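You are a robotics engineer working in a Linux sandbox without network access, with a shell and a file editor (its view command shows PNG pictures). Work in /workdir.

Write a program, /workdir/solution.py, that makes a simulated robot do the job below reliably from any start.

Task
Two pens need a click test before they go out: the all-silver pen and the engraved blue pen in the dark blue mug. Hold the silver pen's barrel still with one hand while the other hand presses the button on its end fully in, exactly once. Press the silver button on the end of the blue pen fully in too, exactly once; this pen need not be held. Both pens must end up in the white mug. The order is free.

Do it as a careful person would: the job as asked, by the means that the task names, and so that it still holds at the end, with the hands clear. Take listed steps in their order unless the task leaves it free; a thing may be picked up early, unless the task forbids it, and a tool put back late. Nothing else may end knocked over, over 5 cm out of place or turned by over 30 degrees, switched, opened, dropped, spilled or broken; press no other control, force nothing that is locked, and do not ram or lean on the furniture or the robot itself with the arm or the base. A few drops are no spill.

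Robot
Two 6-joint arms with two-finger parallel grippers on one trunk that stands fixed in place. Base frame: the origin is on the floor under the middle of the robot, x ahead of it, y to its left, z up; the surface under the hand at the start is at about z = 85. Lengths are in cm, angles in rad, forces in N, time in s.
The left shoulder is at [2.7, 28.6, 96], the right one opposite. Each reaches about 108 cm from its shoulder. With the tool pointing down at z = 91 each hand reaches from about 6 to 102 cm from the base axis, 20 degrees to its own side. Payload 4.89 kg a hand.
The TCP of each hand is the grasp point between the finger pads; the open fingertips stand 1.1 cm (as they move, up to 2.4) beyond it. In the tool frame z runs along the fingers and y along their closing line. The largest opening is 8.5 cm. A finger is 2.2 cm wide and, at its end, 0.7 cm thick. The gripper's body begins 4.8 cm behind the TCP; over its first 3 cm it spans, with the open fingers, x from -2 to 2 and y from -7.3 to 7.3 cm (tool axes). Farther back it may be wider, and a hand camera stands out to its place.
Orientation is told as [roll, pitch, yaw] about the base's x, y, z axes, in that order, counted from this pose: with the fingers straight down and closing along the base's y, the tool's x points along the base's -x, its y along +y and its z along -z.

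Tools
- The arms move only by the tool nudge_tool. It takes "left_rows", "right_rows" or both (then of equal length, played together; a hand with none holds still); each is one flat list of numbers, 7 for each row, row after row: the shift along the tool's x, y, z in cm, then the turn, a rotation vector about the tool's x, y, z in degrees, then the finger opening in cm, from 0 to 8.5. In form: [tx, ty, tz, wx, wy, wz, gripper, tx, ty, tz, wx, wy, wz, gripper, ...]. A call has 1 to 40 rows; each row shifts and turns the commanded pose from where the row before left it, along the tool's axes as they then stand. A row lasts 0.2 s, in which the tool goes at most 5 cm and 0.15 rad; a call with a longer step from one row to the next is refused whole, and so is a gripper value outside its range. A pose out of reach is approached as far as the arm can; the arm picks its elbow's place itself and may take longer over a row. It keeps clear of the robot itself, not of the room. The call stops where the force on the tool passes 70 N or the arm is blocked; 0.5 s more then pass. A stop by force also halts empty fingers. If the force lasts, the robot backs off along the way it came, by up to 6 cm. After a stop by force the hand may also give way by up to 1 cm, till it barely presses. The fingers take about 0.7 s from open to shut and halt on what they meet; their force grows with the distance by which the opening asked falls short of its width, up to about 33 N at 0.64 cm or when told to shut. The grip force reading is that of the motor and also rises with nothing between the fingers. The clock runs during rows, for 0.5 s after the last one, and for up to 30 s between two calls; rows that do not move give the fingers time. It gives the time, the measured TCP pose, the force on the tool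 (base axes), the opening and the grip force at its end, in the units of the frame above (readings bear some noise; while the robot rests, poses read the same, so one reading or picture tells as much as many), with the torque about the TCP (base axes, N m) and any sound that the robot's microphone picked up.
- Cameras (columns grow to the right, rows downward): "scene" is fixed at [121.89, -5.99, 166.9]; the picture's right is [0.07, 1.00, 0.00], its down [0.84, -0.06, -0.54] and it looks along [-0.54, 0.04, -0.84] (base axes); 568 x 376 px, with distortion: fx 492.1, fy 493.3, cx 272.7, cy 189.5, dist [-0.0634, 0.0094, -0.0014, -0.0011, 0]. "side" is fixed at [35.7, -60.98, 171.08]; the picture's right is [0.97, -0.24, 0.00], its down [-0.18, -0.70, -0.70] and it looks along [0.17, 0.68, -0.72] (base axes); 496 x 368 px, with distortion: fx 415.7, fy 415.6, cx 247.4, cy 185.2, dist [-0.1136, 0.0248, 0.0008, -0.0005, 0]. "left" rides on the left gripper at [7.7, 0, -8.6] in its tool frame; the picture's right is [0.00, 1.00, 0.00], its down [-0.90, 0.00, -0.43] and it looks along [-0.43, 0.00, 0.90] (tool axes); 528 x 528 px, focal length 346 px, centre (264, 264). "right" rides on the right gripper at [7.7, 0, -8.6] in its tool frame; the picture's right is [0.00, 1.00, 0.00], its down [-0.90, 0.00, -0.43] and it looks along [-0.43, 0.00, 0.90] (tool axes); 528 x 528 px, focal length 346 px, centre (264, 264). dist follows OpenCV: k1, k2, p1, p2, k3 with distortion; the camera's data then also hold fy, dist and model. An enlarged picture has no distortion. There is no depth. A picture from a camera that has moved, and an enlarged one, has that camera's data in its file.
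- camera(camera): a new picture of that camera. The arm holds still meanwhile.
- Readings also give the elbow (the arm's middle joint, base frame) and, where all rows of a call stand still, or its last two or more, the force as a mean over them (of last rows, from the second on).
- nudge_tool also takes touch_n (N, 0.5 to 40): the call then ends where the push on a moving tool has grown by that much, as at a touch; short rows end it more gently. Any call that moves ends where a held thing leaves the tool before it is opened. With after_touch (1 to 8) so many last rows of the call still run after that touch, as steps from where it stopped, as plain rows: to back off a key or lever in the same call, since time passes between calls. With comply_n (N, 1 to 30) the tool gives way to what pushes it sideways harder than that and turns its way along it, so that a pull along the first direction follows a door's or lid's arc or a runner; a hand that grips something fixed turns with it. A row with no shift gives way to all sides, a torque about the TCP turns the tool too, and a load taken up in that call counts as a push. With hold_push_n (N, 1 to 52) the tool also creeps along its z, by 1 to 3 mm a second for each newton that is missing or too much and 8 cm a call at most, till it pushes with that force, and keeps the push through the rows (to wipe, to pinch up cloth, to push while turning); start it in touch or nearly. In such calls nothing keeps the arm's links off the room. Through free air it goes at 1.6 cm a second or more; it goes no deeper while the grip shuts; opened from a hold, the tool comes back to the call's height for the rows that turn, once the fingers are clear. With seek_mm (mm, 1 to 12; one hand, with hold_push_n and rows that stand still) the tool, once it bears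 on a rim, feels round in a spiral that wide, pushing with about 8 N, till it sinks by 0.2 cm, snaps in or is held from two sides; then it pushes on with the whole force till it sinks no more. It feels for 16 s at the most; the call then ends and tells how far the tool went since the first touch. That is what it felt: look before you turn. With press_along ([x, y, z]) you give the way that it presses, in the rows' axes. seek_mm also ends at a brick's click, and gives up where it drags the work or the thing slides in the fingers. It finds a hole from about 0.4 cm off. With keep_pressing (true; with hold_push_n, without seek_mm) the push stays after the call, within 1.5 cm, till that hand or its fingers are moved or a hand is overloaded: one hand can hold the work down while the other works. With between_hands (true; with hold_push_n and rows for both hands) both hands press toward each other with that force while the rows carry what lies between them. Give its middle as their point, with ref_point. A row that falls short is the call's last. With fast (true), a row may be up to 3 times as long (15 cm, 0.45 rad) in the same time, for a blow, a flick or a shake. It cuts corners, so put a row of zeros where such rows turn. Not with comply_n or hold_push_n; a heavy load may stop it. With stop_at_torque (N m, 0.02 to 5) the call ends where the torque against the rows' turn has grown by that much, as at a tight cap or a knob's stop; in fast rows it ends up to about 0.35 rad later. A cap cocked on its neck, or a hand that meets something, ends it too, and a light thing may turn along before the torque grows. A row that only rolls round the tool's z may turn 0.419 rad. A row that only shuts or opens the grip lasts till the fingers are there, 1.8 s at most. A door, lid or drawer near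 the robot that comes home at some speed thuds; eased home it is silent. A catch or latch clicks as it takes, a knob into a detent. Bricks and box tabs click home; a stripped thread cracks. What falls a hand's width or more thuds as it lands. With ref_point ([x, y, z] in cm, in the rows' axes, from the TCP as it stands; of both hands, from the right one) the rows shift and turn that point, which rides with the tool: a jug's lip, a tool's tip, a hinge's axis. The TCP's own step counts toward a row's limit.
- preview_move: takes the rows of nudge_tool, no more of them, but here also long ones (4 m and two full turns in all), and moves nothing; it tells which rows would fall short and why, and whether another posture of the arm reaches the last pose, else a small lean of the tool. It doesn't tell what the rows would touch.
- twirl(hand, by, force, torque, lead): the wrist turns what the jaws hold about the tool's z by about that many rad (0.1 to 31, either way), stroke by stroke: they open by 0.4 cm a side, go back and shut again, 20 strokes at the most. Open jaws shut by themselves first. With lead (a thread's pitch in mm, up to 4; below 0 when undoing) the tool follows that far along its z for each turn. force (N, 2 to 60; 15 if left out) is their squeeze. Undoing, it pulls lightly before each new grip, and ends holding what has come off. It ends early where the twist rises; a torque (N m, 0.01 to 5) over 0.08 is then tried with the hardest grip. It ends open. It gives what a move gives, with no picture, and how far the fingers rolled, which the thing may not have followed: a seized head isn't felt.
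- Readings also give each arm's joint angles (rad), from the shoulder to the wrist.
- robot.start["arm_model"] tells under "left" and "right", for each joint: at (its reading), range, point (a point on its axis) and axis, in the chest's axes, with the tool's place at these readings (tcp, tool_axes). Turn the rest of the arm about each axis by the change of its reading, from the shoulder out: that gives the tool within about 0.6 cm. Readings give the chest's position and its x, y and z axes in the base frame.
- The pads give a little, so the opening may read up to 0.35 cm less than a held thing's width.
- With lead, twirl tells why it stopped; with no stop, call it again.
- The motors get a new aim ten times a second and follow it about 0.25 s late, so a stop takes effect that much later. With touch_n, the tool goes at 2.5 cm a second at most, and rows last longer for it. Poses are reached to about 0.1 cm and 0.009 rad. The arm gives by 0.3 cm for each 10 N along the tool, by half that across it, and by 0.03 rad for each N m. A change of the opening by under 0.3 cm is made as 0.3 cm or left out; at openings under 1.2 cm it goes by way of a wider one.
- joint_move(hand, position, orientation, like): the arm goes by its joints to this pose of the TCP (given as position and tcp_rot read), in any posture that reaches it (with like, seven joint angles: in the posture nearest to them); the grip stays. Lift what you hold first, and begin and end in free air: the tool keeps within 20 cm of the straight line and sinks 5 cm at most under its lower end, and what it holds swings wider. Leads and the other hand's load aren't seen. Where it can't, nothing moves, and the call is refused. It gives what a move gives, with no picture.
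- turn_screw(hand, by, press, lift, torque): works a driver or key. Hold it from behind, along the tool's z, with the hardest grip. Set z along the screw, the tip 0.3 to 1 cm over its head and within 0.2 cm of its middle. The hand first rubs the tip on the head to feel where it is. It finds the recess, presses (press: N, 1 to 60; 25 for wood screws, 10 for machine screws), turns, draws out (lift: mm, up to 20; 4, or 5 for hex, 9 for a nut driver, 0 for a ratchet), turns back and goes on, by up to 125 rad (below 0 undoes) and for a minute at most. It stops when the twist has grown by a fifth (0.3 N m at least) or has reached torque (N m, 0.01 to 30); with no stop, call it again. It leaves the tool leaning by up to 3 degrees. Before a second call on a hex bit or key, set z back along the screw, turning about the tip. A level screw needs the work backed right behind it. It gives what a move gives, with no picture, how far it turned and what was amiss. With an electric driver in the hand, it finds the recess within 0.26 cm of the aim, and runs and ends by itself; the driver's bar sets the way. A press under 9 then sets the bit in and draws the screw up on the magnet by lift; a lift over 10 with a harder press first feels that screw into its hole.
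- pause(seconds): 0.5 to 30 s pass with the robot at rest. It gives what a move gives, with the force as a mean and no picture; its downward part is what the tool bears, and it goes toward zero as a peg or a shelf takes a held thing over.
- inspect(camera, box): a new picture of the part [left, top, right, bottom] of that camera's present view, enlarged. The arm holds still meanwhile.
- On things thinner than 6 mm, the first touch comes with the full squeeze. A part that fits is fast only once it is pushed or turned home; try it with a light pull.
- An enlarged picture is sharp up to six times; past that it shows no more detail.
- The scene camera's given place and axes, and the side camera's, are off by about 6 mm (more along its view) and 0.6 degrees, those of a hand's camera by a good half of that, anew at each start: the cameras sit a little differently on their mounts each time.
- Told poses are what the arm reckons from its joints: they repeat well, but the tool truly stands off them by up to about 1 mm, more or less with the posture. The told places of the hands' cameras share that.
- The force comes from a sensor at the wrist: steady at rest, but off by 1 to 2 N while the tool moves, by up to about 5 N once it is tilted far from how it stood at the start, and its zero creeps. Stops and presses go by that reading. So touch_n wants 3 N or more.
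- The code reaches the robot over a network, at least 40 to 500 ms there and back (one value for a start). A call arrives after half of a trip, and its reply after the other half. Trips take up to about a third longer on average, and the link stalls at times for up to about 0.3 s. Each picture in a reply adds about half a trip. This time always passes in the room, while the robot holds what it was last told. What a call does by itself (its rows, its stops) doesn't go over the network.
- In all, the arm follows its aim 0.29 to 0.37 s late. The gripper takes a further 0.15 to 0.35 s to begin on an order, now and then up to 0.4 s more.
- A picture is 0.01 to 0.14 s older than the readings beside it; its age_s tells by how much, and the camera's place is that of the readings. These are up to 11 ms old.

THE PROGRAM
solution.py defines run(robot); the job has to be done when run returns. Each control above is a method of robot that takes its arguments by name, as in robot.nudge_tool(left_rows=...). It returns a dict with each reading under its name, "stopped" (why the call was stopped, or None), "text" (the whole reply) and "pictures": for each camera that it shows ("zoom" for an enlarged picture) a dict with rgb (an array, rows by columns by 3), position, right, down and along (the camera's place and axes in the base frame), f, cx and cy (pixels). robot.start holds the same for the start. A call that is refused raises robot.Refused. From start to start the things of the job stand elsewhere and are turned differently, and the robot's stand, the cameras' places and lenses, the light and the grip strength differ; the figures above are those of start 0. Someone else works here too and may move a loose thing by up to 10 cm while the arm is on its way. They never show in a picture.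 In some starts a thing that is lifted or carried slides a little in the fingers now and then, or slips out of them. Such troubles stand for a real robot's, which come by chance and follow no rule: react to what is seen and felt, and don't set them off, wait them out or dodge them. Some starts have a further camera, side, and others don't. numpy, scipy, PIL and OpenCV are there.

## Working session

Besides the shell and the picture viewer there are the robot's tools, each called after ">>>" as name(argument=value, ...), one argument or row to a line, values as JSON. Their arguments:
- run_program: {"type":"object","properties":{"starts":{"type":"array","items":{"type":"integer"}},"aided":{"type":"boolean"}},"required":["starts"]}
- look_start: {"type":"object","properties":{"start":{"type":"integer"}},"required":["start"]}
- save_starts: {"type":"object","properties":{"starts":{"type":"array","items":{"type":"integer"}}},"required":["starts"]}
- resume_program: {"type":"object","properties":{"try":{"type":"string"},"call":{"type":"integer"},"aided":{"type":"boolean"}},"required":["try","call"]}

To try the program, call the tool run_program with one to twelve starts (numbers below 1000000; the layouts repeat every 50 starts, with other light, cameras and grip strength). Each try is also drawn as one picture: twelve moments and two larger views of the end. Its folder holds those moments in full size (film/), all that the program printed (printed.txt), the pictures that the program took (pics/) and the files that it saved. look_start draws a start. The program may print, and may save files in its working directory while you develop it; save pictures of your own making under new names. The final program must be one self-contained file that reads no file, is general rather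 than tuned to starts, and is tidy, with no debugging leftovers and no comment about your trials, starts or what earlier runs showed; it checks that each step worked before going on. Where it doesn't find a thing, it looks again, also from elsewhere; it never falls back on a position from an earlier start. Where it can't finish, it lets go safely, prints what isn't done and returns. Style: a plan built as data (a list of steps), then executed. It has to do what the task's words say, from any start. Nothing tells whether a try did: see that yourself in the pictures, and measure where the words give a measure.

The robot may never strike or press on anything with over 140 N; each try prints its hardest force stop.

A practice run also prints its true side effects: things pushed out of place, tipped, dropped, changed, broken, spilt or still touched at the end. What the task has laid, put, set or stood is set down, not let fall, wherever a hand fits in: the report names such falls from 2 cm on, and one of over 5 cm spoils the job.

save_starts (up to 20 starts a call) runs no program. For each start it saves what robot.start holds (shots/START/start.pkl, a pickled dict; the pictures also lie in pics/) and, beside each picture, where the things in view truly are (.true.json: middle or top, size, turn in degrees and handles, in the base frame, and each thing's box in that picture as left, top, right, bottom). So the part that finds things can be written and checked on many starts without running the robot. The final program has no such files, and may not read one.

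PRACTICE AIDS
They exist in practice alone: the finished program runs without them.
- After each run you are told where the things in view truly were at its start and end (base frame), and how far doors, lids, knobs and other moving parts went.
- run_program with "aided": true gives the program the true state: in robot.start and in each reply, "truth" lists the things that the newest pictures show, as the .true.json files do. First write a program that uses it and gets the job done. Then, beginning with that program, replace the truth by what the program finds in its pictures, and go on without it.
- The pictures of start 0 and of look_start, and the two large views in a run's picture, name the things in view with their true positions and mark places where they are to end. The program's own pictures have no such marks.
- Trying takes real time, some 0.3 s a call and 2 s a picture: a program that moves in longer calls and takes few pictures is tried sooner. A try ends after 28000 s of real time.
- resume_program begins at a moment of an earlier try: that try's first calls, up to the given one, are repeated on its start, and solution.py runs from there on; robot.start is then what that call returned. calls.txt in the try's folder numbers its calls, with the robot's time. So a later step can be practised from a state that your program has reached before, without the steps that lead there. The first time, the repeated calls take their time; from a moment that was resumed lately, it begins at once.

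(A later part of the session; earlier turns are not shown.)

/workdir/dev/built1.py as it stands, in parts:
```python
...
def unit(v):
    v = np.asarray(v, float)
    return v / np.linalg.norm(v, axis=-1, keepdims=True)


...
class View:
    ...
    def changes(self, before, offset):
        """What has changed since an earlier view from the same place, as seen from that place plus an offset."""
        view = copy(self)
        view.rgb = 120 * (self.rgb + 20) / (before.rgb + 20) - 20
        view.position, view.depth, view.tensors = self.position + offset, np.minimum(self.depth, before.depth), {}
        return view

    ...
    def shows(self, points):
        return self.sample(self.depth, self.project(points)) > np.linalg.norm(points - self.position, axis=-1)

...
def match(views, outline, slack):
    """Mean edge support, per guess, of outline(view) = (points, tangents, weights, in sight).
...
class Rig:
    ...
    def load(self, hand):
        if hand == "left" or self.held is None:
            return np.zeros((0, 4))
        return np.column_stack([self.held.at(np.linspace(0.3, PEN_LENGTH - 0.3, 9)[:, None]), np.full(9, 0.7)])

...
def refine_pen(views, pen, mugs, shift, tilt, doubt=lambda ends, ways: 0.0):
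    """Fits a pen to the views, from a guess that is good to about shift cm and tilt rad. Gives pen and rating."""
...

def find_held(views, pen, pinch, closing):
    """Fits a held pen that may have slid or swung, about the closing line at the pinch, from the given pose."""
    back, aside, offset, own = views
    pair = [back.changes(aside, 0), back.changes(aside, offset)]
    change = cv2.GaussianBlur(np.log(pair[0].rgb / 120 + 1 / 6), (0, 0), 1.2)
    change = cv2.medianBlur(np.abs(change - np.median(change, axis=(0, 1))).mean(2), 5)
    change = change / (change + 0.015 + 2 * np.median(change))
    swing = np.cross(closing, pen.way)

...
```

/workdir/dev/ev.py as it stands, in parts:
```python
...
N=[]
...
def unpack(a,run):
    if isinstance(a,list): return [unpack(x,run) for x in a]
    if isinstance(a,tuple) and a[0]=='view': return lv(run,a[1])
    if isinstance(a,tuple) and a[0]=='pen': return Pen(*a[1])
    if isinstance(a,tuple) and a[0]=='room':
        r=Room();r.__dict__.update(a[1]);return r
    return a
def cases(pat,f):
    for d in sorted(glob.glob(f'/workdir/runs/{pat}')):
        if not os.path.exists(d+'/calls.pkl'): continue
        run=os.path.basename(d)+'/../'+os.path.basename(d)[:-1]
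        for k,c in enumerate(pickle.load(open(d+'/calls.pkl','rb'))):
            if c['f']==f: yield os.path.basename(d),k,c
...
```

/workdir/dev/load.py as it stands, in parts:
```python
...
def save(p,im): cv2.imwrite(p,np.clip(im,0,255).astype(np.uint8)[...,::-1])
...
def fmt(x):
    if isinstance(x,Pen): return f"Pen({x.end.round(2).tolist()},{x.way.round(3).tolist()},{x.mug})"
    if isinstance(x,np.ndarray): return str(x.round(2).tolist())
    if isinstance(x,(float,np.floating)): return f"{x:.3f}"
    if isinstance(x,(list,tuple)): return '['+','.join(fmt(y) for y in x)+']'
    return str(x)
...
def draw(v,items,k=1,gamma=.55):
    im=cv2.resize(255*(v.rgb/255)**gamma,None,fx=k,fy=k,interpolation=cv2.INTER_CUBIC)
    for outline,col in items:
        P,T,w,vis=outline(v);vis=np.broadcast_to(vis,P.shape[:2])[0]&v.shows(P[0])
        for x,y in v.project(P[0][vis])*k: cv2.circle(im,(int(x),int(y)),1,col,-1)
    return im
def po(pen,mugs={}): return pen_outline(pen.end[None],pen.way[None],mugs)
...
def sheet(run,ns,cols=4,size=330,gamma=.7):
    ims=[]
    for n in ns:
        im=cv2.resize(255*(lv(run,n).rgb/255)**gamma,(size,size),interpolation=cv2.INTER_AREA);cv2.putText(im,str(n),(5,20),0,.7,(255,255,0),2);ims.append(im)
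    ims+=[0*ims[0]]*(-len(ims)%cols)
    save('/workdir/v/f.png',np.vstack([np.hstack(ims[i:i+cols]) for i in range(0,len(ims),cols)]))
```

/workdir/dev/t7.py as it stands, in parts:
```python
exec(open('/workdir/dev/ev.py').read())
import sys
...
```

>>> run_program(
  starts=[1000,1051,1102,1153,1204,1255,1306,1357,1408,1459,1510,1561],
)

```text
start 1000: the program ran to its end; ended at 418 s after 156 calls; force stops 0; side effects: none; picture: runs/020_start1000/film.png
truly, at the start (base frame, cm): blank ballpoint pen middle [83.7, -13.2, 85.7], turned 90.0 degrees; pen button middle [76.8, -13.1, 85.5], slid to -0.0 (shut 0.0, open 0.5); mug middle [42.2, 0.6, 89.7], turned -175.0 degrees; pen button middle [97.1, 1.5, 97.0], slid to -0.0 (shut 0.0, open 0.5); engraved ballpoint pen middle [95.1, 4.3, 91.1], turned 31.0 degrees; narrow hinged door middle [62.9, -49.9, 132.1], turned to 125.0 degrees (shut 0.0, open 127.0); blank ballpoint pen middle [69.9, 35.4, 86.2], turned 90.0 degrees; blank ballpoint pen middle [69.9, 38.5, 86.2], turned -90.0 degrees; pen tray middle [70.5, 40.0, 85.5], turned -90.0 degrees; blank ballpoint pen middle [69.9, 41.4, 86.2], turned 90.0 degrees; side hatch middle [94.9, 19.3, 133.6], slid to 28.9 (shut 0.0, open 28.9)
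truly, at the end (base frame, cm): blank ballpoint pen middle [43.0, 1.0, 91.0], turned -139.0 degrees; pen button middle [41.4, 4.4, 96.8], slid to -0.0 (shut 0.0, open 0.5); mug middle [42.2, 0.6, 89.7], turned -175.0 degrees; pen button middle [48.4, 1.4, 96.6], slid to -0.0 (shut 0.0, open 0.5); engraved ballpoint pen middle [44.4, 0.9, 91.0], turned 90.0 degrees; narrow hinged door middle [62.9, -49.9, 132.1], turned to 125.0 degrees (shut 0.0, open 127.0)
truly, parts that move: pen button slides from 0 (shut) to 5 (open) mm: -0 at the start, -0 to 5 on the way, -0 at the end; narrow hinged door turns from 0 (shut) to 127 (open) degrees: 125 at the start, 125 to 125 on the way, 125 at the end; side hatch slides from 0 (shut) to 289 (open) mm: 289 at the start, 289 to 289 on the way, 289 at the end; start button slides from 0 (shut) to 5 (open) mm: -0 at the start, -0 to -0 on the way, -0 at the end
clicks 2 cpu 50 ['Both pens stand in the white mug; 2 clicks were heard.']

start 1051: the program ran to its end; ended at 450 s after 160 calls; force stops 0; side effects: none; picture: runs/020_start1051/film.png
truly, at the start (base frame, cm): blank ballpoint pen middle [73.7, -8.1, 85.7], turned 90.0 degrees; pen button middle [66.8, -8.1, 85.5], slid to -0.0 (shut 0.0, open 0.5); mug middle [31.5, 4.7, 89.7], turned 124.0 degrees; pen button middle [87.1, 6.6, 97.0], slid to -0.0 (shut 0.0, open 0.5); engraved ballpoint pen middle [85.1, 9.3, 91.1], turned 31.0 degrees; narrow hinged door middle [52.9, -44.9, 132.1], turned to 125.0 degrees (shut 0.0, open 127.0); side hatch middle [84.9, 24.3, 133.6], slid to 28.9 (shut 0.0, open 28.9); blank ballpoint pen middle [59.9, 40.4, 86.2], turned 90.0 degrees; blank ballpoint pen middle [59.9, 43.6, 86.2], turned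 -90.0 degrees; aluminium name plate middle [73.5, 34.5, 85.1], turned -2.0 degrees; pen tray middle [60.5, 45.0, 85.5], turned -90.0 degrees; blank ballpoint pen middle [59.9, 46.4, 86.2], turned 90.0 degrees; mug middle [83.1, 10.0, 90.2], turned -89.0 degrees
truly, at the end (base frame, cm): blank ballpoint pen middle [32.8, 2.3, 91.2], turned -34.0 degrees; pen button middle [36.8, 2.4, 96.7], slid to -0.0 (shut 0.0, open 0.5); mug middle [31.5, 4.7, 89.7], turned 124.0 degrees; pen button middle [36.9, 3.4, 96.6], slid to -0.0 (shut 0.0, open 0.5); engraved ballpoint pen middle [32.8, 3.2, 91.1], turned 21.0 degrees; narrow hinged door middle [52.9, -44.9, 132.1], turned to 125.0 degrees (shut 0.0, open 127.0)
truly, parts that move: pen button slides from 0 (shut) to 5 (open) mm: -0 at the start, -0 to 5 on the way, -0 at the end; narrow hinged door turns from 0 (shut) to 127 (open) degrees: 125 at the start, 125 to 125 on the way, 125 at the end; side hatch slides from 0 (shut) to 289 (open) mm: 289 at the start, 289 to 289 on the way, 289 at the end; start button slides from 0 (shut) to 5 (open) mm: -0 at the start, -0 to -0 on the way, -0 at the end; reset button slides from 0 (shut) to 5 (open) mm: -0 at the start, -0 to -0 on the way, -0 at the end
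clicks 2 cpu 51 ['Both pens stand in the white mug; 2 clicks were heard.']

start 1102: the program ran to its end; ended at 553 s after 183 calls; force stops 0; side effects: none; picture: runs/020_start1102/film.png
truly, at the start (base frame, cm): blank ballpoint pen middle [83.7, -13.2, 85.7], turned 90.0 degrees; mug middle [42.6, -28.2, 89.7], turned -16.0 degrees; engraved ballpoint pen middle [95.1, 4.3, 91.1], turned 31.0 degrees; narrow hinged door middle [62.9, -49.9, 132.1], turned to 125.0 degrees (shut 0.0, open 127.0)
truly, at the end (base frame, cm): blank ballpoint pen middle [40.2, -26.7, 91.2], turned 59.0 degrees; pen button middle [42.8, -23.8, 96.9], slid to -0.0 (shut 0.0, open 0.5); mug middle [42.6, -28.2, 89.7], turned -16.0 degrees; pen button middle [43.6, -24.3, 96.6], slid to -0.0 (shut 0.0, open 0.5); engraved ballpoint pen middle [41.7, -27.7, 91.0], turned 142.0 degrees; narrow hinged door middle [62.9, -49.9, 132.1], turned to 125.0 degrees (shut 0.0, open 127.0)
truly, parts that move: narrow hinged door turns from 0 (shut) to 127 (open) degrees: 125 at the start, 125 to 125 on the way, 125 at the end; pen button slides from 0 (shut) to 5 (open) mm: -0 at the start, -0 to 5 on the way, -0 at the end; side hatch slides from 0 (shut) to 289 (open) mm: 289 at the start, 289 to 289 on the way, 289 at the end; start button slides from 0 (shut) to 5 (open) mm: -0 at the start, -0 to -0 on the way, -0 at the end
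clicks 2 cpu 65 ['put the silver pen in the white mug: no clear pose for the right arm', 'Both pens stand in the white mug; 2 clicks were heard.']

start 1153: the program ran to its end; ended at 434 s after 164 calls; force stops 0; side effects: none; picture: runs/020_start1153/film.png
truly, at the start (base frame, cm): blank ballpoint pen middle [88.7, -23.1, 85.7], turned 90.0 degrees; mug middle [63.0, -13.1, 89.7], turned -72.0 degrees; engraved ballpoint pen middle [100.1, -5.7, 91.1], turned 31.0 degrees; narrow hinged door middle [67.9, -59.9, 132.1], turned to 125.0 degrees (shut 0.0, open 127.0)
truly, at the end (base frame, cm): blank ballpoint pen middle [62.1, -12.4, 91.0], turned 172.0 degrees; pen button middle [64.3, -15.1, 96.9], slid to -0.0 (shut 0.0, open 0.5); mug middle [63.0, -13.1, 89.7], turned -71.0 degrees; pen button middle [65.5, -8.3, 96.6], slid to -0.0 (shut 0.0, open 0.5); engraved ballpoint pen middle [62.9, -11.5, 91.1], turned 75.0 degrees
truly, parts that move: narrow hinged door turns from 0 (shut) to 127 (open) degrees: 125 at the start, 125 to 125 on the way, 125 at the end; side hatch slides from 0 (shut) to 289 (open) mm: 289 at the start, 289 to 289 on the way, 289 at the end; pen button slides from 0 (shut) to 5 (open) mm: -0 at the start, -0 to 5 on the way, -0 at the end; emergency stop slides from 0 (shut) to 8 (open) mm: 0 at the start, 0 to 0 on the way, 0 at the end; start button slides from 0 (shut) to 5 (open) mm: -0 at the start, -0 to -0 on the way, -0 at the end; reset button slides from 0 (shut) to 5 (open) mm: -0 at the start, -0 to -0 on the way, -0 at the end; program dial turns from -50 (shut) to 50 (open) degrees: 0 at the start, 0 to 0 on the way, 0 at the end; pen case lid turns from 0 (shut) to 100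 (open) degrees: -0 at the start, -0 to -0 on the way, -0 at the end
clicks 2 cpu 56 ['Both pens stand in the white mug; 2 clicks were heard.']

start 1204: the program ran to its end; ended at 412 s after 160 calls; force stops 0; side effects: none; picture: runs/020_start1204/film.png
truly, at the start (base frame, cm): blank ballpoint pen middle [83.7, -18.1, 85.7], turned 90.0 degrees; mug middle [55.1, -24.6, 89.7], turned -109.0 degrees; pen button middle [97.1, -3.4, 97.0], slid to -0.0 (shut 0.0, open 0.5); engraved ballpoint pen middle [95.1, -0.7, 91.1], turned 31.0 degrees; narrow hinged door middle [62.9, -54.9, 132.1], turned to 125.0 degrees (shut 0.0, open 127.0)
truly, at the end (base frame, cm): blank ballpoint pen middle [55.7, -23.6, 91.0], turned -164.0 degrees; pen button middle [58.0, -26.7, 96.7], slid to -0.0 (shut 0.0, open 0.5); mug middle [55.1, -24.6, 89.7], turned -109.0 degrees; pen button middle [58.5, -19.5, 96.6], slid to -0.0 (shut 0.0, open 0.5); engraved ballpoint pen middle [56.4, -23.0, 91.1], turned 74.0 degrees; narrow hinged door middle [62.9, -54.9, 132.1], turned to 125.0 degrees (shut 0.0, open 127.0)
truly, parts that move: pen button slides from 0 (shut) to 5 (open) mm: -0 at the start, -0 to 5 on the way, -0 at the end; narrow hinged door turns from 0 (shut) to 127 (open) degrees: 125 at the start, 125 to 125 on the way, 125 at the end; side hatch slides from 0 (shut) to 289 (open) mm: 289 at the start, 289 to 289 on the way, 289 at the end; start button slides from 0 (shut) to 5 (open) mm: -0 at the start, -0 to -0 on the way, -0 at the end
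clicks 2 cpu 51 ['Both pens stand in the white mug; 2 clicks were heard.']

start 1255: the program ran to its end; ended at 430 s after 154 calls; force stops 0; side effects: none; picture: runs/020_start1255/film.png
truly, at the start (base frame, cm): blank ballpoint pen middle [83.7, -18.2, 85.7], turned 90.0 degrees; mug middle [55.5, -8.1, 89.7], turned 87.0 degrees; pen button middle [97.1, -3.5, 97.0], slid to -0.0 (shut 0.0, open 0.5); engraved ballpoint pen middle [95.1, -0.7, 91.1], turned 31.0 degrees; narrow hinged door middle [62.9, -54.9, 132.1], turned to 125.0 degrees (shut 0.0, open 127.0)
truly, at the end (base frame, cm): blank ballpoint pen middle [54.8, -9.0, 91.1], turned -6.0 degrees; pen button middle [57.4, -6.0, 96.7], slid to -0.0 (shut 0.0, open 0.5); mug middle [55.5, -8.1, 89.7], turned 87.0 degrees; pen button middle [58.2, -6.6, 96.6], slid to -0.0 (shut 0.0, open 0.5); engraved ballpoint pen middle [56.0, -10.0, 91.1], turned 67.0 degrees; narrow hinged door middle [62.9, -54.9, 132.1], turned to 125.0 degrees (shut 0.0, open 127.0)
truly, parts that move: pen button slides from 0 (shut) to 5 (open) mm: -0 at the start, -0 to 5 on the way, -0 at the end; narrow hinged door turns from 0 (shut) to 127 (open) degrees: 125 at the start, 125 to 125 on the way, 125 at the end; side hatch slides from 0 (shut) to 289 (open) mm: 289 at the start, 289 to 289 on the way, 289 at the end; emergency stop slides from 0 (shut) to 8 (open) mm: 0 at the start, 0 to 0 on the way, 0 at the end; start button slides from 0 (shut) to 5 (open) mm: -0 at the start, -0 to -0 on the way, -0 at the end
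clicks 2 cpu 49 ['Both pens stand in the white mug; 2 clicks were heard.']

start 1306: the program ran to its end; ended at 417 s after 160 calls; force stops 0; side effects: none; picture: runs/020_start1306/film.png
truly, at the start (base frame, cm): blank ballpoint pen middle [88.7, -18.1, 85.7], turned 90.0 degrees; mug middle [47.4, -17.1, 89.7], turned 15.0 degrees; engraved ballpoint pen middle [100.1, -0.7, 91.1], turned 31.0 degrees; narrow hinged door middle [67.9, -54.9, 132.1], turned to 125.0 degrees (shut 0.0, open 127.0)
truly, at the end (base frame, cm): blank ballpoint pen middle [45.2, -17.0, 91.1], turned 126.0 degrees; pen button middle [46.8, -13.4, 96.7], slid to -0.0 (shut 0.0, open 0.5); mug middle [47.4, -17.1, 89.7], turned 15.0 degrees; pen button middle [47.7, -13.7, 96.6], slid to -0.0 (shut 0.0, open 0.5); engraved ballpoint pen middle [46.2, -17.5, 91.1], turned 107.0 degrees; narrow hinged door middle [67.9, -54.9, 132.1], turned to 125.0 degrees (shut 0.0, open 127.0)
truly, parts that move: narrow hinged door turns from 0 (shut) to 127 (open) degrees: 125 at the start, 125 to 125 on the way, 125 at the end; side hatch slides from 0 (shut) to 289 (open) mm: 289 at the start, 289 to 289 on the way, 289 at the end; pen button slides from 0 (shut) to 5 (open) mm: -0 at the start, -0 to 5 on the way, -0 at the end; start button slides from 0 (shut) to 5 (open) mm: -0 at the start, -0 to -0 on the way, -0 at the end; reset button slides from 0 (shut) to 5 (open) mm: -0 at the start, -0 to -0 on the way, -0 at the end
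clicks 2 cpu 58 ['Both pens stand in the white mug; 2 clicks were heard.']

start 1357: the program ran to its end; ended at 471 s after 156 calls; force stops 0; side effects: none; picture: runs/020_start1357/film.png
truly, at the start (base frame, cm): blank ballpoint pen middle [88.7, -18.2, 85.7], turned 90.0 degrees; mug middle [51.0, -36.8, 89.7], turned -23.0 degrees; engraved ballpoint pen middle [100.1, -0.7, 91.1], turned 31.0 degrees; narrow hinged door middle [67.9, -54.9, 132.1], turned to 125.0 degrees (shut 0.0, open 127.0)
truly, at the end (base frame, cm): blank ballpoint pen middle [49.5, -35.7, 91.1], turned 107.0 degrees; pen button middle [52.3, -32.8, 96.6], slid to -0.0 (shut 0.0, open 0.5); mug middle [51.0, -36.8, 89.7], turned -23.0 degrees; pen button middle [53.1, -33.8, 98.1], slid to -0.0 (shut 0.0, open 0.5); engraved ballpoint pen middle [51.2, -35.6, 91.8], turned 62.0 degrees; narrow hinged door middle [67.9, -54.9, 132.1], turned to 125.0 degrees (shut 0.0, open 127.0)
truly, parts that move: narrow hinged door turns from 0 (shut) to 127 (open) degrees: 125 at the start, 125 to 125 on the way, 125 at the end; side hatch slides from 0 (shut) to 289 (open) mm: 289 at the start, 289 to 289 on the way, 289 at the end; pen button slides from 0 (shut) to 5 (open) mm: -0 at the start, -0 to 5 on the way, -0 at the end; emergency stop slides from 0 (shut) to 8 (open) mm: 0 at the start, 0 to 0 on the way, 0 at the end; start button slides from 0 (shut) to 5 (open) mm: -0 at the start, -0 to -0 on the way, -0 at the end
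clicks 2 cpu 55 ['Both pens stand in the white mug; 2 clicks were heard.']

start 1408: the program ran to its end; ended at 374 s after 151 calls; force stops 0; side effects: none; picture: runs/020_start1408/film.png
truly, at the start (base frame, cm): blank ballpoint pen middle [83.7, -13.2, 85.7], turned 90.0 degrees; pen button middle [76.8, -13.1, 85.5], slid to -0.0 (shut 0.0, open 0.5); mug middle [52.0, -9.2, 89.7], turned -103.0 degrees; pen button middle [97.1, 1.5, 97.0], slid to -0.0 (shut 0.0, open 0.5); engraved ballpoint pen middle [95.1, 4.3, 91.1], turned 31.0 degrees; narrow hinged door middle [62.9, -49.9, 132.1], turned to 125.0 degrees (shut 0.0, open 127.0); blank ballpoint pen middle [69.9, 35.4, 86.2], turned 90.0 degrees; blank ballpoint pen middle [69.9, 38.5, 86.2], turned -90.0 degrees; pen tray middle [70.5, 40.0, 85.5], turned -90.0 degrees; blank ballpoint pen middle [69.9, 41.4, 86.2], turned 90.0 degrees
truly, at the end (base frame, cm): blank ballpoint pen middle [53.7, -7.4, 91.2], turned 60.0 degrees; pen button middle [54.8, -3.7, 96.9], slid to -0.0 (shut 0.0, open 0.5); mug middle [52.0, -9.2, 89.7], turned -103.0 degrees; pen button middle [53.9, -3.4, 96.7], slid to -0.0 (shut 0.0, open 0.5); engraved ballpoint pen middle [52.3, -6.8, 91.0], turned -44.0 degrees; narrow hinged door middle [62.9, -49.9, 132.1], turned to 125.0 degrees (shut 0.0, open 127.0)
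truly, parts that move: pen button slides from 0 (shut) to 5 (open) mm: -0 at the start, -0 to 5 on the way, -0 at the end; narrow hinged door turns from 0 (shut) to 127 (open) degrees: 125 at the start, 125 to 125 on the way, 125 at the end; side hatch slides from 0 (shut) to 289 (open) mm: 289 at the start, 289 to 289 on the way, 289 at the end; start button slides from 0 (shut) to 5 (open) mm: -0 at the start, -0 to -0 on the way, -0 at the end
clicks 2 cpu 48 ['Both pens stand in the white mug; 2 clicks were heard.']

start 1459: the program ran to its end; ended at 416 s after 153 calls; force stops 0; side effects: none; picture: runs/020_start1459/film.png
truly, at the start (base frame, cm): blank ballpoint pen middle [88.7, -23.1, 85.7], turned 90.0 degrees; mug middle [50.7, -33.9, 89.7], turned 119.0 degrees; engraved ballpoint pen middle [100.1, -5.7, 91.1], turned 31.0 degrees; narrow hinged door middle [67.9, -59.9, 132.1], turned to 125.0 degrees (shut 0.0, open 127.0)
truly, at the end (base frame, cm): blank ballpoint pen middle [51.3, -34.7, 91.1], turned 103.0 degrees; pen button middle [54.0, -31.8, 96.7], slid to -0.0 (shut 0.0, open 0.5); mug middle [50.7, -33.9, 89.7], turned 119.0 degrees; pen button middle [54.8, -32.4, 96.6], slid to -0.0 (shut 0.0, open 0.5); engraved ballpoint pen middle [52.3, -35.7, 91.1], turned 74.0 degrees
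truly, parts that move: narrow hinged door turns from 0 (shut) to 127 (open) degrees: 125 at the start, 125 to 125 on the way, 125 at the end; side hatch slides from 0 (shut) to 289 (open) mm: 289 at the start, 289 to 289 on the way, 289 at the end; pen button slides from 0 (shut) to 5 (open) mm: -0 at the start, -0 to 5 on the way, -0 at the end; start button slides from 0 (shut) to 5 (open) mm: -0 at the start, -0 to -0 on the way, -0 at the end; reset button slides from 0 (shut) to 5 (open) mm: -0 at the start, -0 to -0 on the way, -0 at the end
clicks 2 cpu 54 ['Both pens stand in the white mug; 2 clicks were heard.']

start 1510: the program ran to its end; ended at 449 s after 166 calls; force stops 0; side effects: none; picture: runs/020_start1510/film.png
truly, at the start (base frame, cm): blank ballpoint pen middle [88.7, -23.1, 85.7], turned 90.0 degrees; mug middle [63.1, -28.0, 89.7], turned 86.0 degrees; engraved ballpoint pen middle [100.1, -5.7, 91.1], turned 31.0 degrees; narrow hinged door middle [67.9, -59.9, 132.1], turned to 125.0 degrees (shut 0.0, open 127.0)
truly, at the end (base frame, cm): blank ballpoint pen middle [62.4, -30.3, 91.0], turned 149.0 degrees; pen button middle [61.9, -34.0, 96.7], slid to -0.0 (shut 0.0, open 0.5); mug middle [63.1, -28.0, 89.7], turned 86.0 degrees; pen button middle [65.7, -26.3, 96.6], slid to -0.0 (shut 0.0, open 0.5); engraved ballpoint pen middle [63.3, -29.7, 91.1], turned 27.0 degrees
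truly, parts that move: narrow hinged door turns from 0 (shut) to 127 (open) degrees: 125 at the start, 125 to 125 on the way, 125 at the end; side hatch slides from 0 (shut) to 289 (open) mm: 289 at the start, 289 to 289 on the way, 289 at the end; pen button slides from 0 (shut) to 5 (open) mm: -0 at the start, -0 to 5 on the way, -0 at the end; start button slides from 0 (shut) to 5 (open) mm: -0 at the start, -0 to -0 on the way, -0 at the end
clicks 2 cpu 60 ['Both pens stand in the white mug; 2 clicks were heard.']

start 1561: the program ran to its end; ended at 402 s after 157 calls; force stops 0; side effects: none; picture: runs/020_start1561/film.png
truly, at the start (base frame, cm): blank ballpoint pen middle [83.7, -18.1, 85.7], turned 90.0 degrees; mug middle [41.9, -20.3, 89.7], turned -97.0 degrees; pen button middle [97.1, -3.4, 97.0], slid to -0.0 (shut 0.0, open 0.5); engraved ballpoint pen middle [95.1, -0.7, 91.1], turned 31.0 degrees; narrow hinged door middle [62.9, -54.9, 132.1], turned to 125.0 degrees (shut 0.0, open 127.0)
truly, at the end (base frame, cm): blank ballpoint pen middle [41.4, -18.3, 91.0], turned -142.0 degrees; pen button middle [39.6, -14.9, 96.7], slid to -0.0 (shut 0.0, open 0.5); mug middle [41.9, -20.3, 89.7], turned -97.0 degrees; pen button middle [46.4, -19.0, 96.6], slid to -0.0 (shut 0.0, open 0.5); engraved ballpoint pen middle [42.5, -18.3, 91.0], turned 64.0 degrees; narrow hinged door middle [62.9, -54.9, 132.1], turned to 125.0 degrees (shut 0.0, open 127.0)
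truly, parts that move: pen button slides from 0 (shut) to 5 (open) mm: -0 at the start, -0 to 5 on the way, -0 at the end; narrow hinged door turns from 0 (shut) to 127 (open) degrees: 125 at the start, 125 to 125 on the way, 125 at the end; side hatch slides from 0 (shut) to 289 (open) mm: 289 at the start, 289 to 289 on the way, 289 at the end; start button slides from 0 (shut) to 5 (open) mm: -0 at the start, -0 to -0 on the way, -0 at the end
clicks 2 cpu 52 ['Both pens stand in the white mug; 2 clicks were heard.']
```

```bash
cd /workdir/runs; for d in 020_*; do echo $d $(grep -m1 '^cell' $d/log.txt | cut -c1-32) $(grep -m1 '^mug blue' $d/log.txt | cut -c1-32) $(grep -m1 '^lying' $d/log.txt | cut -c1-62) ; grep -h '^slid\|^bottom\|^insertion' $d/log.txt | tr '\n' ' ' | cut -c1-520; echo; done
```

```text
020_start1000 cell [84.65, 13.71, 0.0] 0.382 [ mug blue [95.05, 5.45] 0.466 [25 lying Pen([76.07, -12.93, 85.5],[1.0, -0.003, 0.0],None) 1.572
insertion 0.483 0.400 3.724 slid [-0.14, 0.01, 0.08] [0.01, 0.01, 0.04] insertion 0.483 0.400 0.127 bottom 0.123 slid [-0.12, -0.03, -0.17] [0.0, -0.02, 0.04] insertion 7.446 7.446 3.670 slid [0.11, -0.01, -0.08] [0.0, -0.0, 0.02] insertion 8.127 7.574 0.077 bottom 0.048 

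020_start1051 cell [74.58, 18.74, -0.0] 0.394 mug blue [84.94, 10.01] 0.432 [4 lying Pen([66.29, -7.99, 85.5],[1.0, -0.01, 0.0],None) 1.382 1
insertion 0.567 0.567 3.982 slid [-0.08, 0.0, -0.33] [0.0, -0.0, 0.02] insertion 0.567 0.567 0.059 bottom 0.043 slid [-0.08, 0.06, -0.13] [0.0, -0.01, 0.03] insertion 6.951 6.951 4.021 slid [-0.02, -0.06, -0.09] [-0.0, 0.0, -0.01] insertion 8.567 8.567 0.043 bottom 0.159 

020_start1102 cell [84.29, 13.58, -0.0] 0.419 mug blue [95.02, 4.75] 0.470 [27 lying Pen([76.33, -13.19, 85.5],[1.0, -0.004, 0.0],None) 1.404
insertion 0.650 0.650 6.893 slid [-0.19, -0.01, -0.21] [-0.0, 0.0, -0.01] insertion 0.650 0.650 0.064 bottom 0.122 slid [-0.08, -0.11, 0.13] [0.0, 0.01, -0.01] insertion 1.822 1.822 4.818 slid [1.42, 0.05, 0.42] [0.0, -0.02, -0.07] insertion 2.149 2.149 4.526 slid [-0.21, -0.11, 0.06] [0.0, -0.01, -0.0] insertion 1.822 1.822 0.027 bottom 0.190 

020_start1153 cell [88.48, 4.17, -0.0] 0.422 [ mug blue [99.86, -5.11] 0.486 [4 lying Pen([81.14, -23.04, 85.5],[1.0, -0.002, 0.0],None) 1.423
insertion 0.150 0.150 5.525 slid [-0.05, -0.06, -0.12] [0.0, -0.01, 0.02] insertion 0.150 0.150 0.056 bottom 0.006 slid [0.08, 0.09, -0.02] [0.0, -0.03, 0.01] insertion 3.666 3.666 3.471 slid [-0.09, 0.02, 0.38] [-0.0, 0.05, -0.02] insertion 3.264 3.264 0.099 bottom 0.164 

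020_start1204 cell [84.85, 8.36, 0.01] 0.412 [ mug blue [94.75, 0.17] 0.451 [40 lying Pen([76.14, -17.95, 85.5],[1.0, 0.002, 0.0],None) 1.429
insertion 0.150 0.150 5.817 slid [-0.09, -0.11, -0.16] [-0.0, 0.0, -0.0] insertion 0.150 0.150 0.020 bottom -0.026 slid [0.27, -0.07, -0.22] [0.0, 0.01, 0.02] insertion 5.159 5.159 2.543 slid [0.02, -0.01, 0.21] [0.0, 0.01, -0.02] insertion 5.235 5.235 0.078 bottom 0.000 

020_start1255 cell [84.61, 8.6, -0.0] 0.359 [0 mug blue [95.26, 0.29] 0.462 [40 lying Pen([76.21, -18.02, 85.5],[1.0, 0.006, 0.0],None) 1.531
insertion 0.150 0.150 4.578 slid [-0.01, -0.04, 0.12] [-0.0, -0.0, -0.01] insertion 0.150 0.150 0.026 bottom 0.038 slid [0.1, -0.01, 0.04] [0.0, -0.01, -0.01] insertion 5.948 5.353 2.865 slid [0.05, -0.03, -0.03] [0.0, -0.01, -0.0] insertion 6.330 5.765 0.014 bottom -0.134 

020_start1306 cell [89.29, 9.03, -0.01] 0.395 mug blue [100.19, 0.02] 0.469 [5 lying Pen([81.37, -18.09, 85.5],[1.0, -0.011, 0.0],None) 1.417
insertion 0.400 0.400 6.334 slid [-0.23, 0.02, -0.02] [0.02, -0.0, 0.09] insertion 0.400 0.400 0.265 bottom -0.039 slid [-0.07, -0.02, -0.11] [0.0, 0.0, 0.05] insertion 3.442 3.442 3.591 slid [-0.05, 0.06, -0.22] [0.0, -0.02, 0.03] insertion 3.178 3.178 0.107 bottom 0.131 

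020_start1357 cell [89.56, 8.88, -0.0] 0.421 [ mug blue [100.06, -0.07] 0.449 [ lying Pen([81.35, -18.07, 85.5],[1.0, -0.001, 0.0],None) 1.359
insertion 0.150 0.150 7.126 slid [-0.58, 0.04, -0.18] [0.0, 0.0, 0.01] insertion 0.150 0.150 0.121 bottom 0.026 slid [-0.02, 0.02, 0.19] [0.0, -0.02, -0.01] insertion 1.583 1.039 4.921 slid [-0.07, -0.07, -0.33] [0.0, 0.01, 0.04] insertion 1.387 0.968 0.176 bottom 0.078 

020_start1408 cell [84.8, 13.57, -0.01] 0.343 mug blue [94.54, 4.8] 0.456 [78. lying Pen([76.28, -13.16, 85.5],[1.0, -0.009, 0.0],None) 1.460
insertion 0.150 0.150 5.907 slid [-0.1, -0.01, -0.39] [0.01, 0.0, 0.07] insertion 0.150 0.150 0.196 bottom -0.084 slid [-0.18, -0.03, -0.15] [0.0, -0.03, 0.04] insertion 4.132 3.045 3.190 slid [0.22, 0.11, -0.16] [0.0, 0.0, 0.01] insertion 4.536 4.536 0.554 bottom -0.053 

020_start1459 cell [89.57, 3.74, 0.0] 0.397 [0 mug blue [100.17, -4.72] 0.495 [ lying Pen([81.33, -22.89, 85.5],[1.0, -0.007, 0.0],None) 1.423
insertion 0.150 0.150 7.191 slid [-0.26, 0.1, -0.33] [-0.0, -0.01, -0.0] insertion 0.150 0.150 0.040 bottom 0.214 slid [-0.18, -0.05, -0.03] [0.0, -0.02, -0.01] insertion 1.939 1.939 4.208 slid [0.14, -0.03, -0.07] [-0.0, 0.02, 0.0] insertion 1.907 1.907 0.019 bottom 0.119 

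020_start1510 cell [89.26, 3.55, -0.0] 0.415 [ mug blue [99.75, -4.76] 0.480 [5 lying Pen([81.28, -22.9, 85.5],[1.0, -0.0, 0.0],None) 1.383 1.
insertion 0.150 0.150 4.986 slid [0.17, 0.0, -0.67] [0.01, 0.0, 0.02] insertion 0.150 0.150 0.089 bottom -0.292 slid [-0.22, -0.02, -0.07] [0.0, -0.02, -0.0] insertion 4.628 4.628 2.539 slid [-0.13, -0.03, 0.06] [-0.0, 0.02, 0.01] insertion 8.158 2.132 0.667 bottom 0.349 

020_start1561 cell [84.63, 8.87, -0.0] 0.484 [ mug blue [94.98, -0.07] 0.488 [4 lying Pen([76.33, -18.12, 85.5],[1.0, -0.005, 0.0],None) 1.383
insertion 0.733 0.650 4.467 slid [-0.17, -0.09, -0.02] [-0.0, 0.01, -0.01] insertion 0.733 0.650 0.041 bottom 0.121 slid [0.05, -0.06, -0.13] [0.0, 0.01, 0.03] insertion 3.446 3.403 3.255 slid [-0.1, 0.05, 0.14] [-0.0, -0.02, -0.04] insertion 3.321 3.256 0.063 bottom 0.065 
```

```bash
cd /workdir/runs; grep -n -B22 -A30 'TROUBLE 1' 020_start1102/log.txt | cut -c1-200
```

```text
210-   l t 359.3 [53.35, 5.22, 106.39] F [-2.8, 6.9, 3.0] op 0.0 18.4  
211-push 7.471 0.769
212-   l t 361.2 [53.39, 5.18, 106.39] F [-3.5, 9.0, 3.2] op 0.0 19.1  
213-push 9.575 0.821
214-   l t 364.1 [51.13, 8.83, 107.91] F [0.0, -0.1, 0.5] op 0.0 23.0  
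215-STEP put the silver pen in the white mug
216-   l t 371.2 [36.09, 24.1, 119.98] F [0.8, 0.2, 0.0] op 0.0 23.8  
217-   r t 375.1 [45.66, -17.48, 109.19] F [-0.7, -0.2, 1.6] op 0.97 28.9  
218-   r t 379.4 [38.98, -27.01, 112.83] F [4.7, 0.7, 3.3] op 0.97 28.8  
219-insertion 1.822 1.822 4.818
220-   l t 381.7 [36.11, 24.09, 119.97] F [0.2, 0.5, 0.5] op 8.51 0.2  
221-   l t 386.6 [30.71, -17.19, 118.68] F [0.0, 0.6, 1.0] op 8.51 0.1  
222-   r t 388.5 [37.89, -30.84, 113.32] F [4.5, 0.7, 2.9] op 0.97 29.3  
223-   VIEW 28 left [22.12, -14.66, 124.77] [0.57, -0.41, -0.71] f 577
224-   r t 391.3 [39.01, -27.05, 112.82] F [4.5, -0.4, 3.8] op 0.97 28.9  
225-   VIEW 29 left [22.12, -14.65, 124.76] [0.57, -0.41, -0.71] f 577
226-   VIEW 30 right [37.45, -34.19, 121.36] [0.21, 0.82, -0.53] f 786
227-held Pen([39.83, -24.16, 116.76],[-0.065, -0.169, -0.984],None) [0.325,0.325,0.358,0.309,0.337,0.325]
228-slid [1.42, 0.05, 0.42] [0.0, -0.02, -0.07]
229-   VIEW 31 left [22.12, -14.65, 124.76] [0.57, -0.41, -0.71] f 346
230-mug white [40.67, -27.73] 0.562 [171.19000244140625, 151.4499969482422, 144.0500030517578] 70.000
231-   l t 401.9 [36.04, 23.91, 119.95] F [0.6, 0.6, 0.1] op 8.51 0.1  
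232:   TROUBLE 1 ('no clear pose for the right arm',)
233-   r t 406.1 [39.13, -21.65, 110.2] F [1.1, -0.7, 2.7] op 0.97 28.5  
234-   r t 411.1 [52.09, -11.48, 101.75] F [-0.9, -0.4, 0.0] op 0.97 29.2  
235-   r t 420.3 [52.1, -11.47, 91.7] F [-0.6, -0.3, -0.2] op 0.97 28.5  
236-   r t 425.1 [52.12, -11.46, 87.52] F [-0.8, -0.5, 1.2] op 0.97 28.8 stopped in row 19 (right hand): TOUCH 
237-   r t 427.2 [52.12, -11.47, 87.51] F [-1.2, -0.6, 0.9] op 2.37 0.1  
238-   r t 430.3 [52.07, -11.47, 101.79] F [-0.3, -0.1, -0.2] op 2.37 0.0  
239-Could not put the silver pen in the white mug this time: no clear pose for the right arm
240-STEP put the silver pen in the white mug
241-   r t 432.5 [52.07, -11.47, 101.78] F [-0.1, 0.0, -0.1] op 8.51 0.0  
242-   r t 434.8 [52.7, -10.84, 104.46] F [-1.6, -0.3, 0.4] op 8.51 0.1  
243-   VIEW 32 right [46.7, -11.65, 113.93] [0.25, 0.04, -0.97] f 346
244-lying Pen([49.41, -13.08, 85.5],[0.866, 0.501, 0.0],None) 1.470 1.085 0.938 True
245-kind 1.014
246-lying Pen([49.41, -13.08, 85.5],[0.866, 0.501, 0.0],None) 1.470 1.084 0.936 True
247-kind 1.014
248-lying Pen([61.3, -5.98, 85.5],[-0.839, -0.545, 0.0],None) 0.937 0.930 -0.936 True
249-lying Pen([61.3, -5.98, 85.5],[-0.838, -0.545, 0.0],None) 0.939 0.930 -0.927 True
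250-lying Pen([61.22, -6.65, 85.5],[-0.892, -0.452, 0.0],None) 0.833 0.787 -0.889 True
251-lying Pen([54.75, -0.04, 85.5],[0.619, 0.786, 0.0],None) 0.721 0.806 -2.359 True
252-lying Pen([54.75, -0.03, 85.5],[0.619, 0.785, 0.0],None) 0.721 0.806 -2.360 True
253-lying Pen([55.08, -3.3, 85.5],[0.448, 0.894, 0.0],None) 0.568 0.633 -2.743 True
254-   r t 440.4 [52.71, -10.84, 104.47] F [-1.8, -0.5, -0.1] op 6.05 0.0  
255-   r t 442.7 [51.95, -11.54, 94.47] F [0.0, -0.4, 0.8] op 6.05 0.0  
256-   VIEW 33 right [45.13, -15.16, 102.64] [0.37, 0.21, -0.9] f 592
257-lying Pen([49.5, -12.99, 85.5],[0.879, 0.476, 0.0],None) 1.402 1.027 0.916 True
258-kind 1.007
259-lying Pen([49.51, -12.99, 85.5],[0.879, 0.476, 0.0],None) 1.402 1.027 0.918 True
260-kind 1.007
261-lying Pen([61.46, -5.97, 85.5],[-0.858, -0.513, 0.0],None) 0.993 0.930 -0.829 True
262-kind 0.996
```

```bash
cd /workdir/runs; grep -n 'mug white\|refined mug\|mount\|VIEW.*left' 020_start1102/log.txt | cut -c1-120; cd ../dev; python - <<'E'
exec(open('/workdir/dev/load.py').read())
sheet('020_start1102',[28,29,30,31],cols=4,size=400)
E
```

```text
2:mount left [7.48, 0.04, -7.84] 0.683
3:mount right [7.72, 0.25, -8.17] 0.670
4:   VIEW 1 left [37.81, 14.13, 127.01] [0.43, -0.0, -0.9] f 346
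7:mug white [95.86, 4.64] 0.348 [14.069999694824219, 10.470000267028809, 21.350000381469727] 109.000
8:mug white [95.3, 12.49] 0.229 [161.10000610351562, 135.80999755859375, 130.97999572753906] 109.000
9:mug white [92.08, -2.48] 0.188 [129.1699981689453, 112.68000030517578, 111.05999755859375] 109.000
10:mug white [72.02, 4.39] 0.135 [113.8499984741211, 93.8499984741211, 97.80000305175781] 109.000
11:mug white [40.6, -27.87] 0.484 [191.9499969482422, 179.80999755859375, 176.25999450683594] 94.000
28:refined mug [0.0, 0.14] 0.387
79:refined mug [-0.05, 0.18] 0.381
101:   VIEW 14 left [20.09, -18.4, 124.61] [0.64, -0.3, -0.71] f 604
103:   VIEW 15 left [20.09, -18.39, 124.61] [0.64, -0.3, -0.71] f 604
107:   VIEW 17 left [20.09, -18.39, 124.61] [0.64, -0.3, -0.71] f 346
108:mug white [40.67, -27.68] 0.627 [205.10000610351562, 180.3800048828125, 173.42999267578125] 79.000
114:   VIEW 18 left [36.75, -5.09, 111.19] [0.13, -0.75, -0.64] f 346
124:   VIEW 19 left [38.05, -13.06, 115.78] [0.1, -0.56, -0.82] f 346
125:mug white [40.72, -27.77] 0.573 [185.8800048828125, 161.52999877929688, 153.50999450683594] 83.000
126:   VIEW 20 left [38.05, -13.06, 115.78] [0.1, -0.56, -0.82] f 921
128:   VIEW 21 left [26.08, -25.11, 115.82] [0.56, -0.1, -0.82] f 346
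129:mug white [40.77, -27.72] 0.555 [204.3000030517578, 179.30999755859375, 169.6199951171875] 95.000
130:   VIEW 22 left [26.08, -25.11, 115.82] [0.56, -0.1, -0.82] f 921
131:refined mug [-0.01, -0.02] 0.488
177:   VIEW 25 left [39.21, -9.07, 118.37] [0.71, 0.41, -0.57] f 515
179:   VIEW 26 left [39.21, -9.07, 118.37] [0.71, 0.41, -0.57] f 515
223:   VIEW 28 left [22.12, -14.66, 124.77] [0.57, -0.41, -0.71] f 577
225:   VIEW 29 left [22.12, -14.65, 124.76] [0.57, -0.41, -0.71] f 577
229:   VIEW 31 left [22.12, -14.65, 124.76] [0.57, -0.41, -0.71] f 346
230:mug white [40.67, -27.73] 0.562 [171.19000244140625, 151.4499969482422, 144.0500030517578] 70.000
283:   VIEW 34 left [22.2, -14.74, 124.64] [0.58, -0.41, -0.71] f 574
285:   VIEW 35 left [22.2, -14.73, 124.63] [0.58, -0.41, -0.71] f 574
289:   VIEW 37 left [22.2, -14.73, 124.63] [0.58, -0.41, -0.71] f 346
290:mug white [40.69, -27.7] 0.554 [197.7100067138672, 172.9499969482422, 164.9199981689453] 81.000
296:   VIEW 38 left [36.61, -5.03, 111.26] [0.13, -0.75, -0.64] f 346
306:   VIEW 39 left [38.07, -13.05, 115.79] [0.1, -0.56, -0.82] f 346
307:mug white [40.73, -27.79] 0.521 [206.4499969482422, 181.94000244140625, 173.7100067138672] 97.000
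308:   VIEW 40 left [38.07, -13.05, 115.79] [0.1, -0.56, -0.82] f 921
310:   VIEW 41 left [26.06, -25.21, 115.8] [0.56, -0.1, -0.82] f 346
311:mug white [40.77, -27.78] 0.508 [191.9199981689453, 167.8800048828125, 160.9600067138672] 89.000
312:   VIEW 42 left [26.06, -25.21, 115.8] [0.56, -0.1, -0.82] f 921
313:refined mug [-0.01, 0.02] 0.450
```

View /workdir/v/f.png

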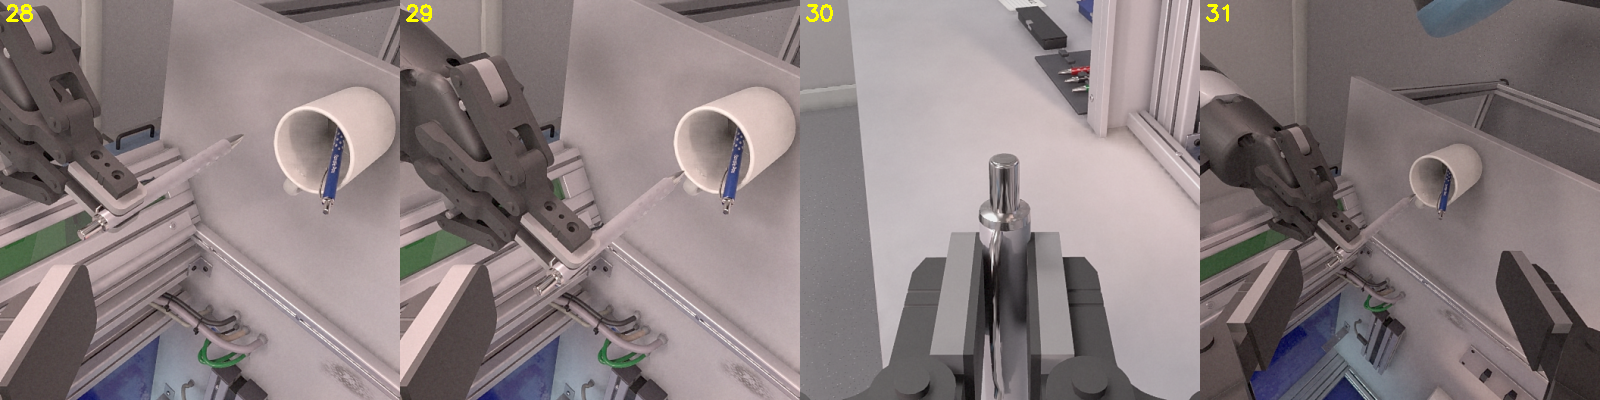

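```bash
cd /workdir/dev; cat > t8.py <<'E'
exec(open('/workdir/dev/ev.py').read())
import sys
C=list(cases(sys.argv[1],'find_held'));run,k,c=C[int(sys.argv[2])]
a=unpack(c['a'],run);N.clear();pen=find_held(*a);print(fmt(a[1]),fmt(pen),fmt(N[-1][-1]))
back,aside,off,own=a[0]
it=[(po(a[1]),(0,255,0))]+([(po(pen),(255,0,0))] if pen else [])
ims=[draw(v,it,1.2,.8) for v in(back,back.changes(aside,0),own)]
save('/workdir/v/f.png',np.hstack([cv2.resize(i,(620,620)) for i in ims]))
E
python t8.py 020_start1102 2
```

```text
Pen([39.59, -24.65, 115.4],[-0.03, -0.107, -0.994],None) Pen([39.83, -24.16, 116.76],[-0.065, -0.169, -0.984],None) [0.325,0.325,0.358,0.309,0.337,0.325]<string>:26: RuntimeWarning: invalid value encountered in power
<string>:9: RuntimeWarning: invalid value encountered in cast
```

View /workdir/v/f.png

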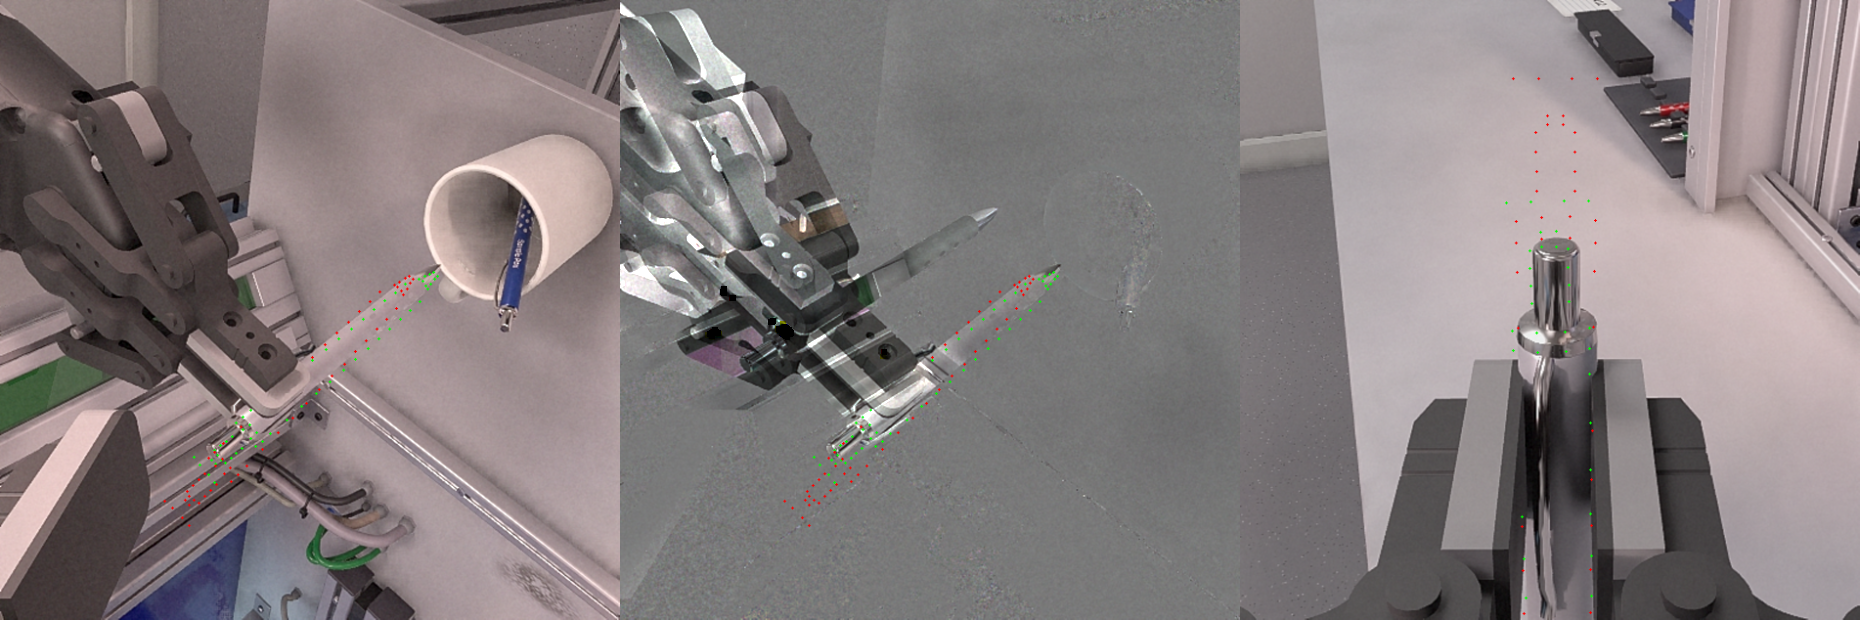

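```bash
cd /workdir/dev; cat > t9.py <<'E'
exec(open('/workdir/dev/ev.py').read())
C=list(cases('020_start1102','find_held'));run,k,c=C[2]
views,pen,pinch,closing=unpack(c['a'],run)
back,aside,offset,own=views
pair=[back.changes(aside,0),back.changes(aside,offset)]
p,r=refine_pen([*pair,own],pen,{},0.12,0.015,lambda e,w:0.3*((e-pinch)@closing)**2+10*(w@closing)**2)
print(fmt(p),r)
bad=Pen(np.array([39.83,-24.16,116.76]),unit([-0.065,-0.169,-0.984]))
for q in(pen,p,bad):
    print([fmt(match([v],po(q),s)[0]) for v in(*pair,own,back) for s in(.035,.1)])
for v in (*pair,own,back):
    q,r=refine_pen([v],pen,{},0.12,0.015,lambda e,w:0.3*((e-pinch)@closing)**2+10*(w@closing)**2);print(fmt(q),r)
    P,T,w,vis=po(q)(v);print(v.shows(P[0]).sum(),len(P[0]))
E
python t9.py; cat t6.py | head -40
```

```text
Pen([39.57, -24.88, 115.34],[-0.036, -0.105, -0.994],None) 0.23493801339650153
['0.058', '0.065', '0.003', '-0.013', '0.097', '0.227', '-0.043', '-0.105']
['0.197', '0.148', '0.228', '0.234', '0.303', '0.256', '0.215', '0.177']
['0.060', '0.053', '0.096', '0.102', '0.112', '0.136', '-0.018', '-0.053']
Pen([39.61, -24.9, 115.34],[-0.051, -0.096, -0.994],None) 0.25008460612436645
58 60
Pen([39.61, -24.93, 115.27],[-0.031, -0.105, -0.994],None) 0.273142328401366
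52 60
Pen([39.62, -24.68, 115.34],[-0.047, -0.133, -0.99],None) 0.38912391130129576
32 60
Pen([39.68, -24.95, 115.3],[-0.035, -0.107, -0.994],None) 0.2505353588095083
57 60
exec(open('ev.py').read())
from multiprocessing import Pool
def one(a):
    run,k,c=a
    args=unpack(c['a'],run)[:4]
    N.clear();pen=find_held(*args)
    e=err(pen,c) if c['truth'] else None
    return f"{run} {k} {fmt(N[-1][-1])} {fmt(e)} {fmt(apart(pen.way,args[1].way)) if pen else None}"
with Pool(2) as p:
    for l in p.map(one,list(cases(sys.argv[1],'find_held'))): print(l)
```

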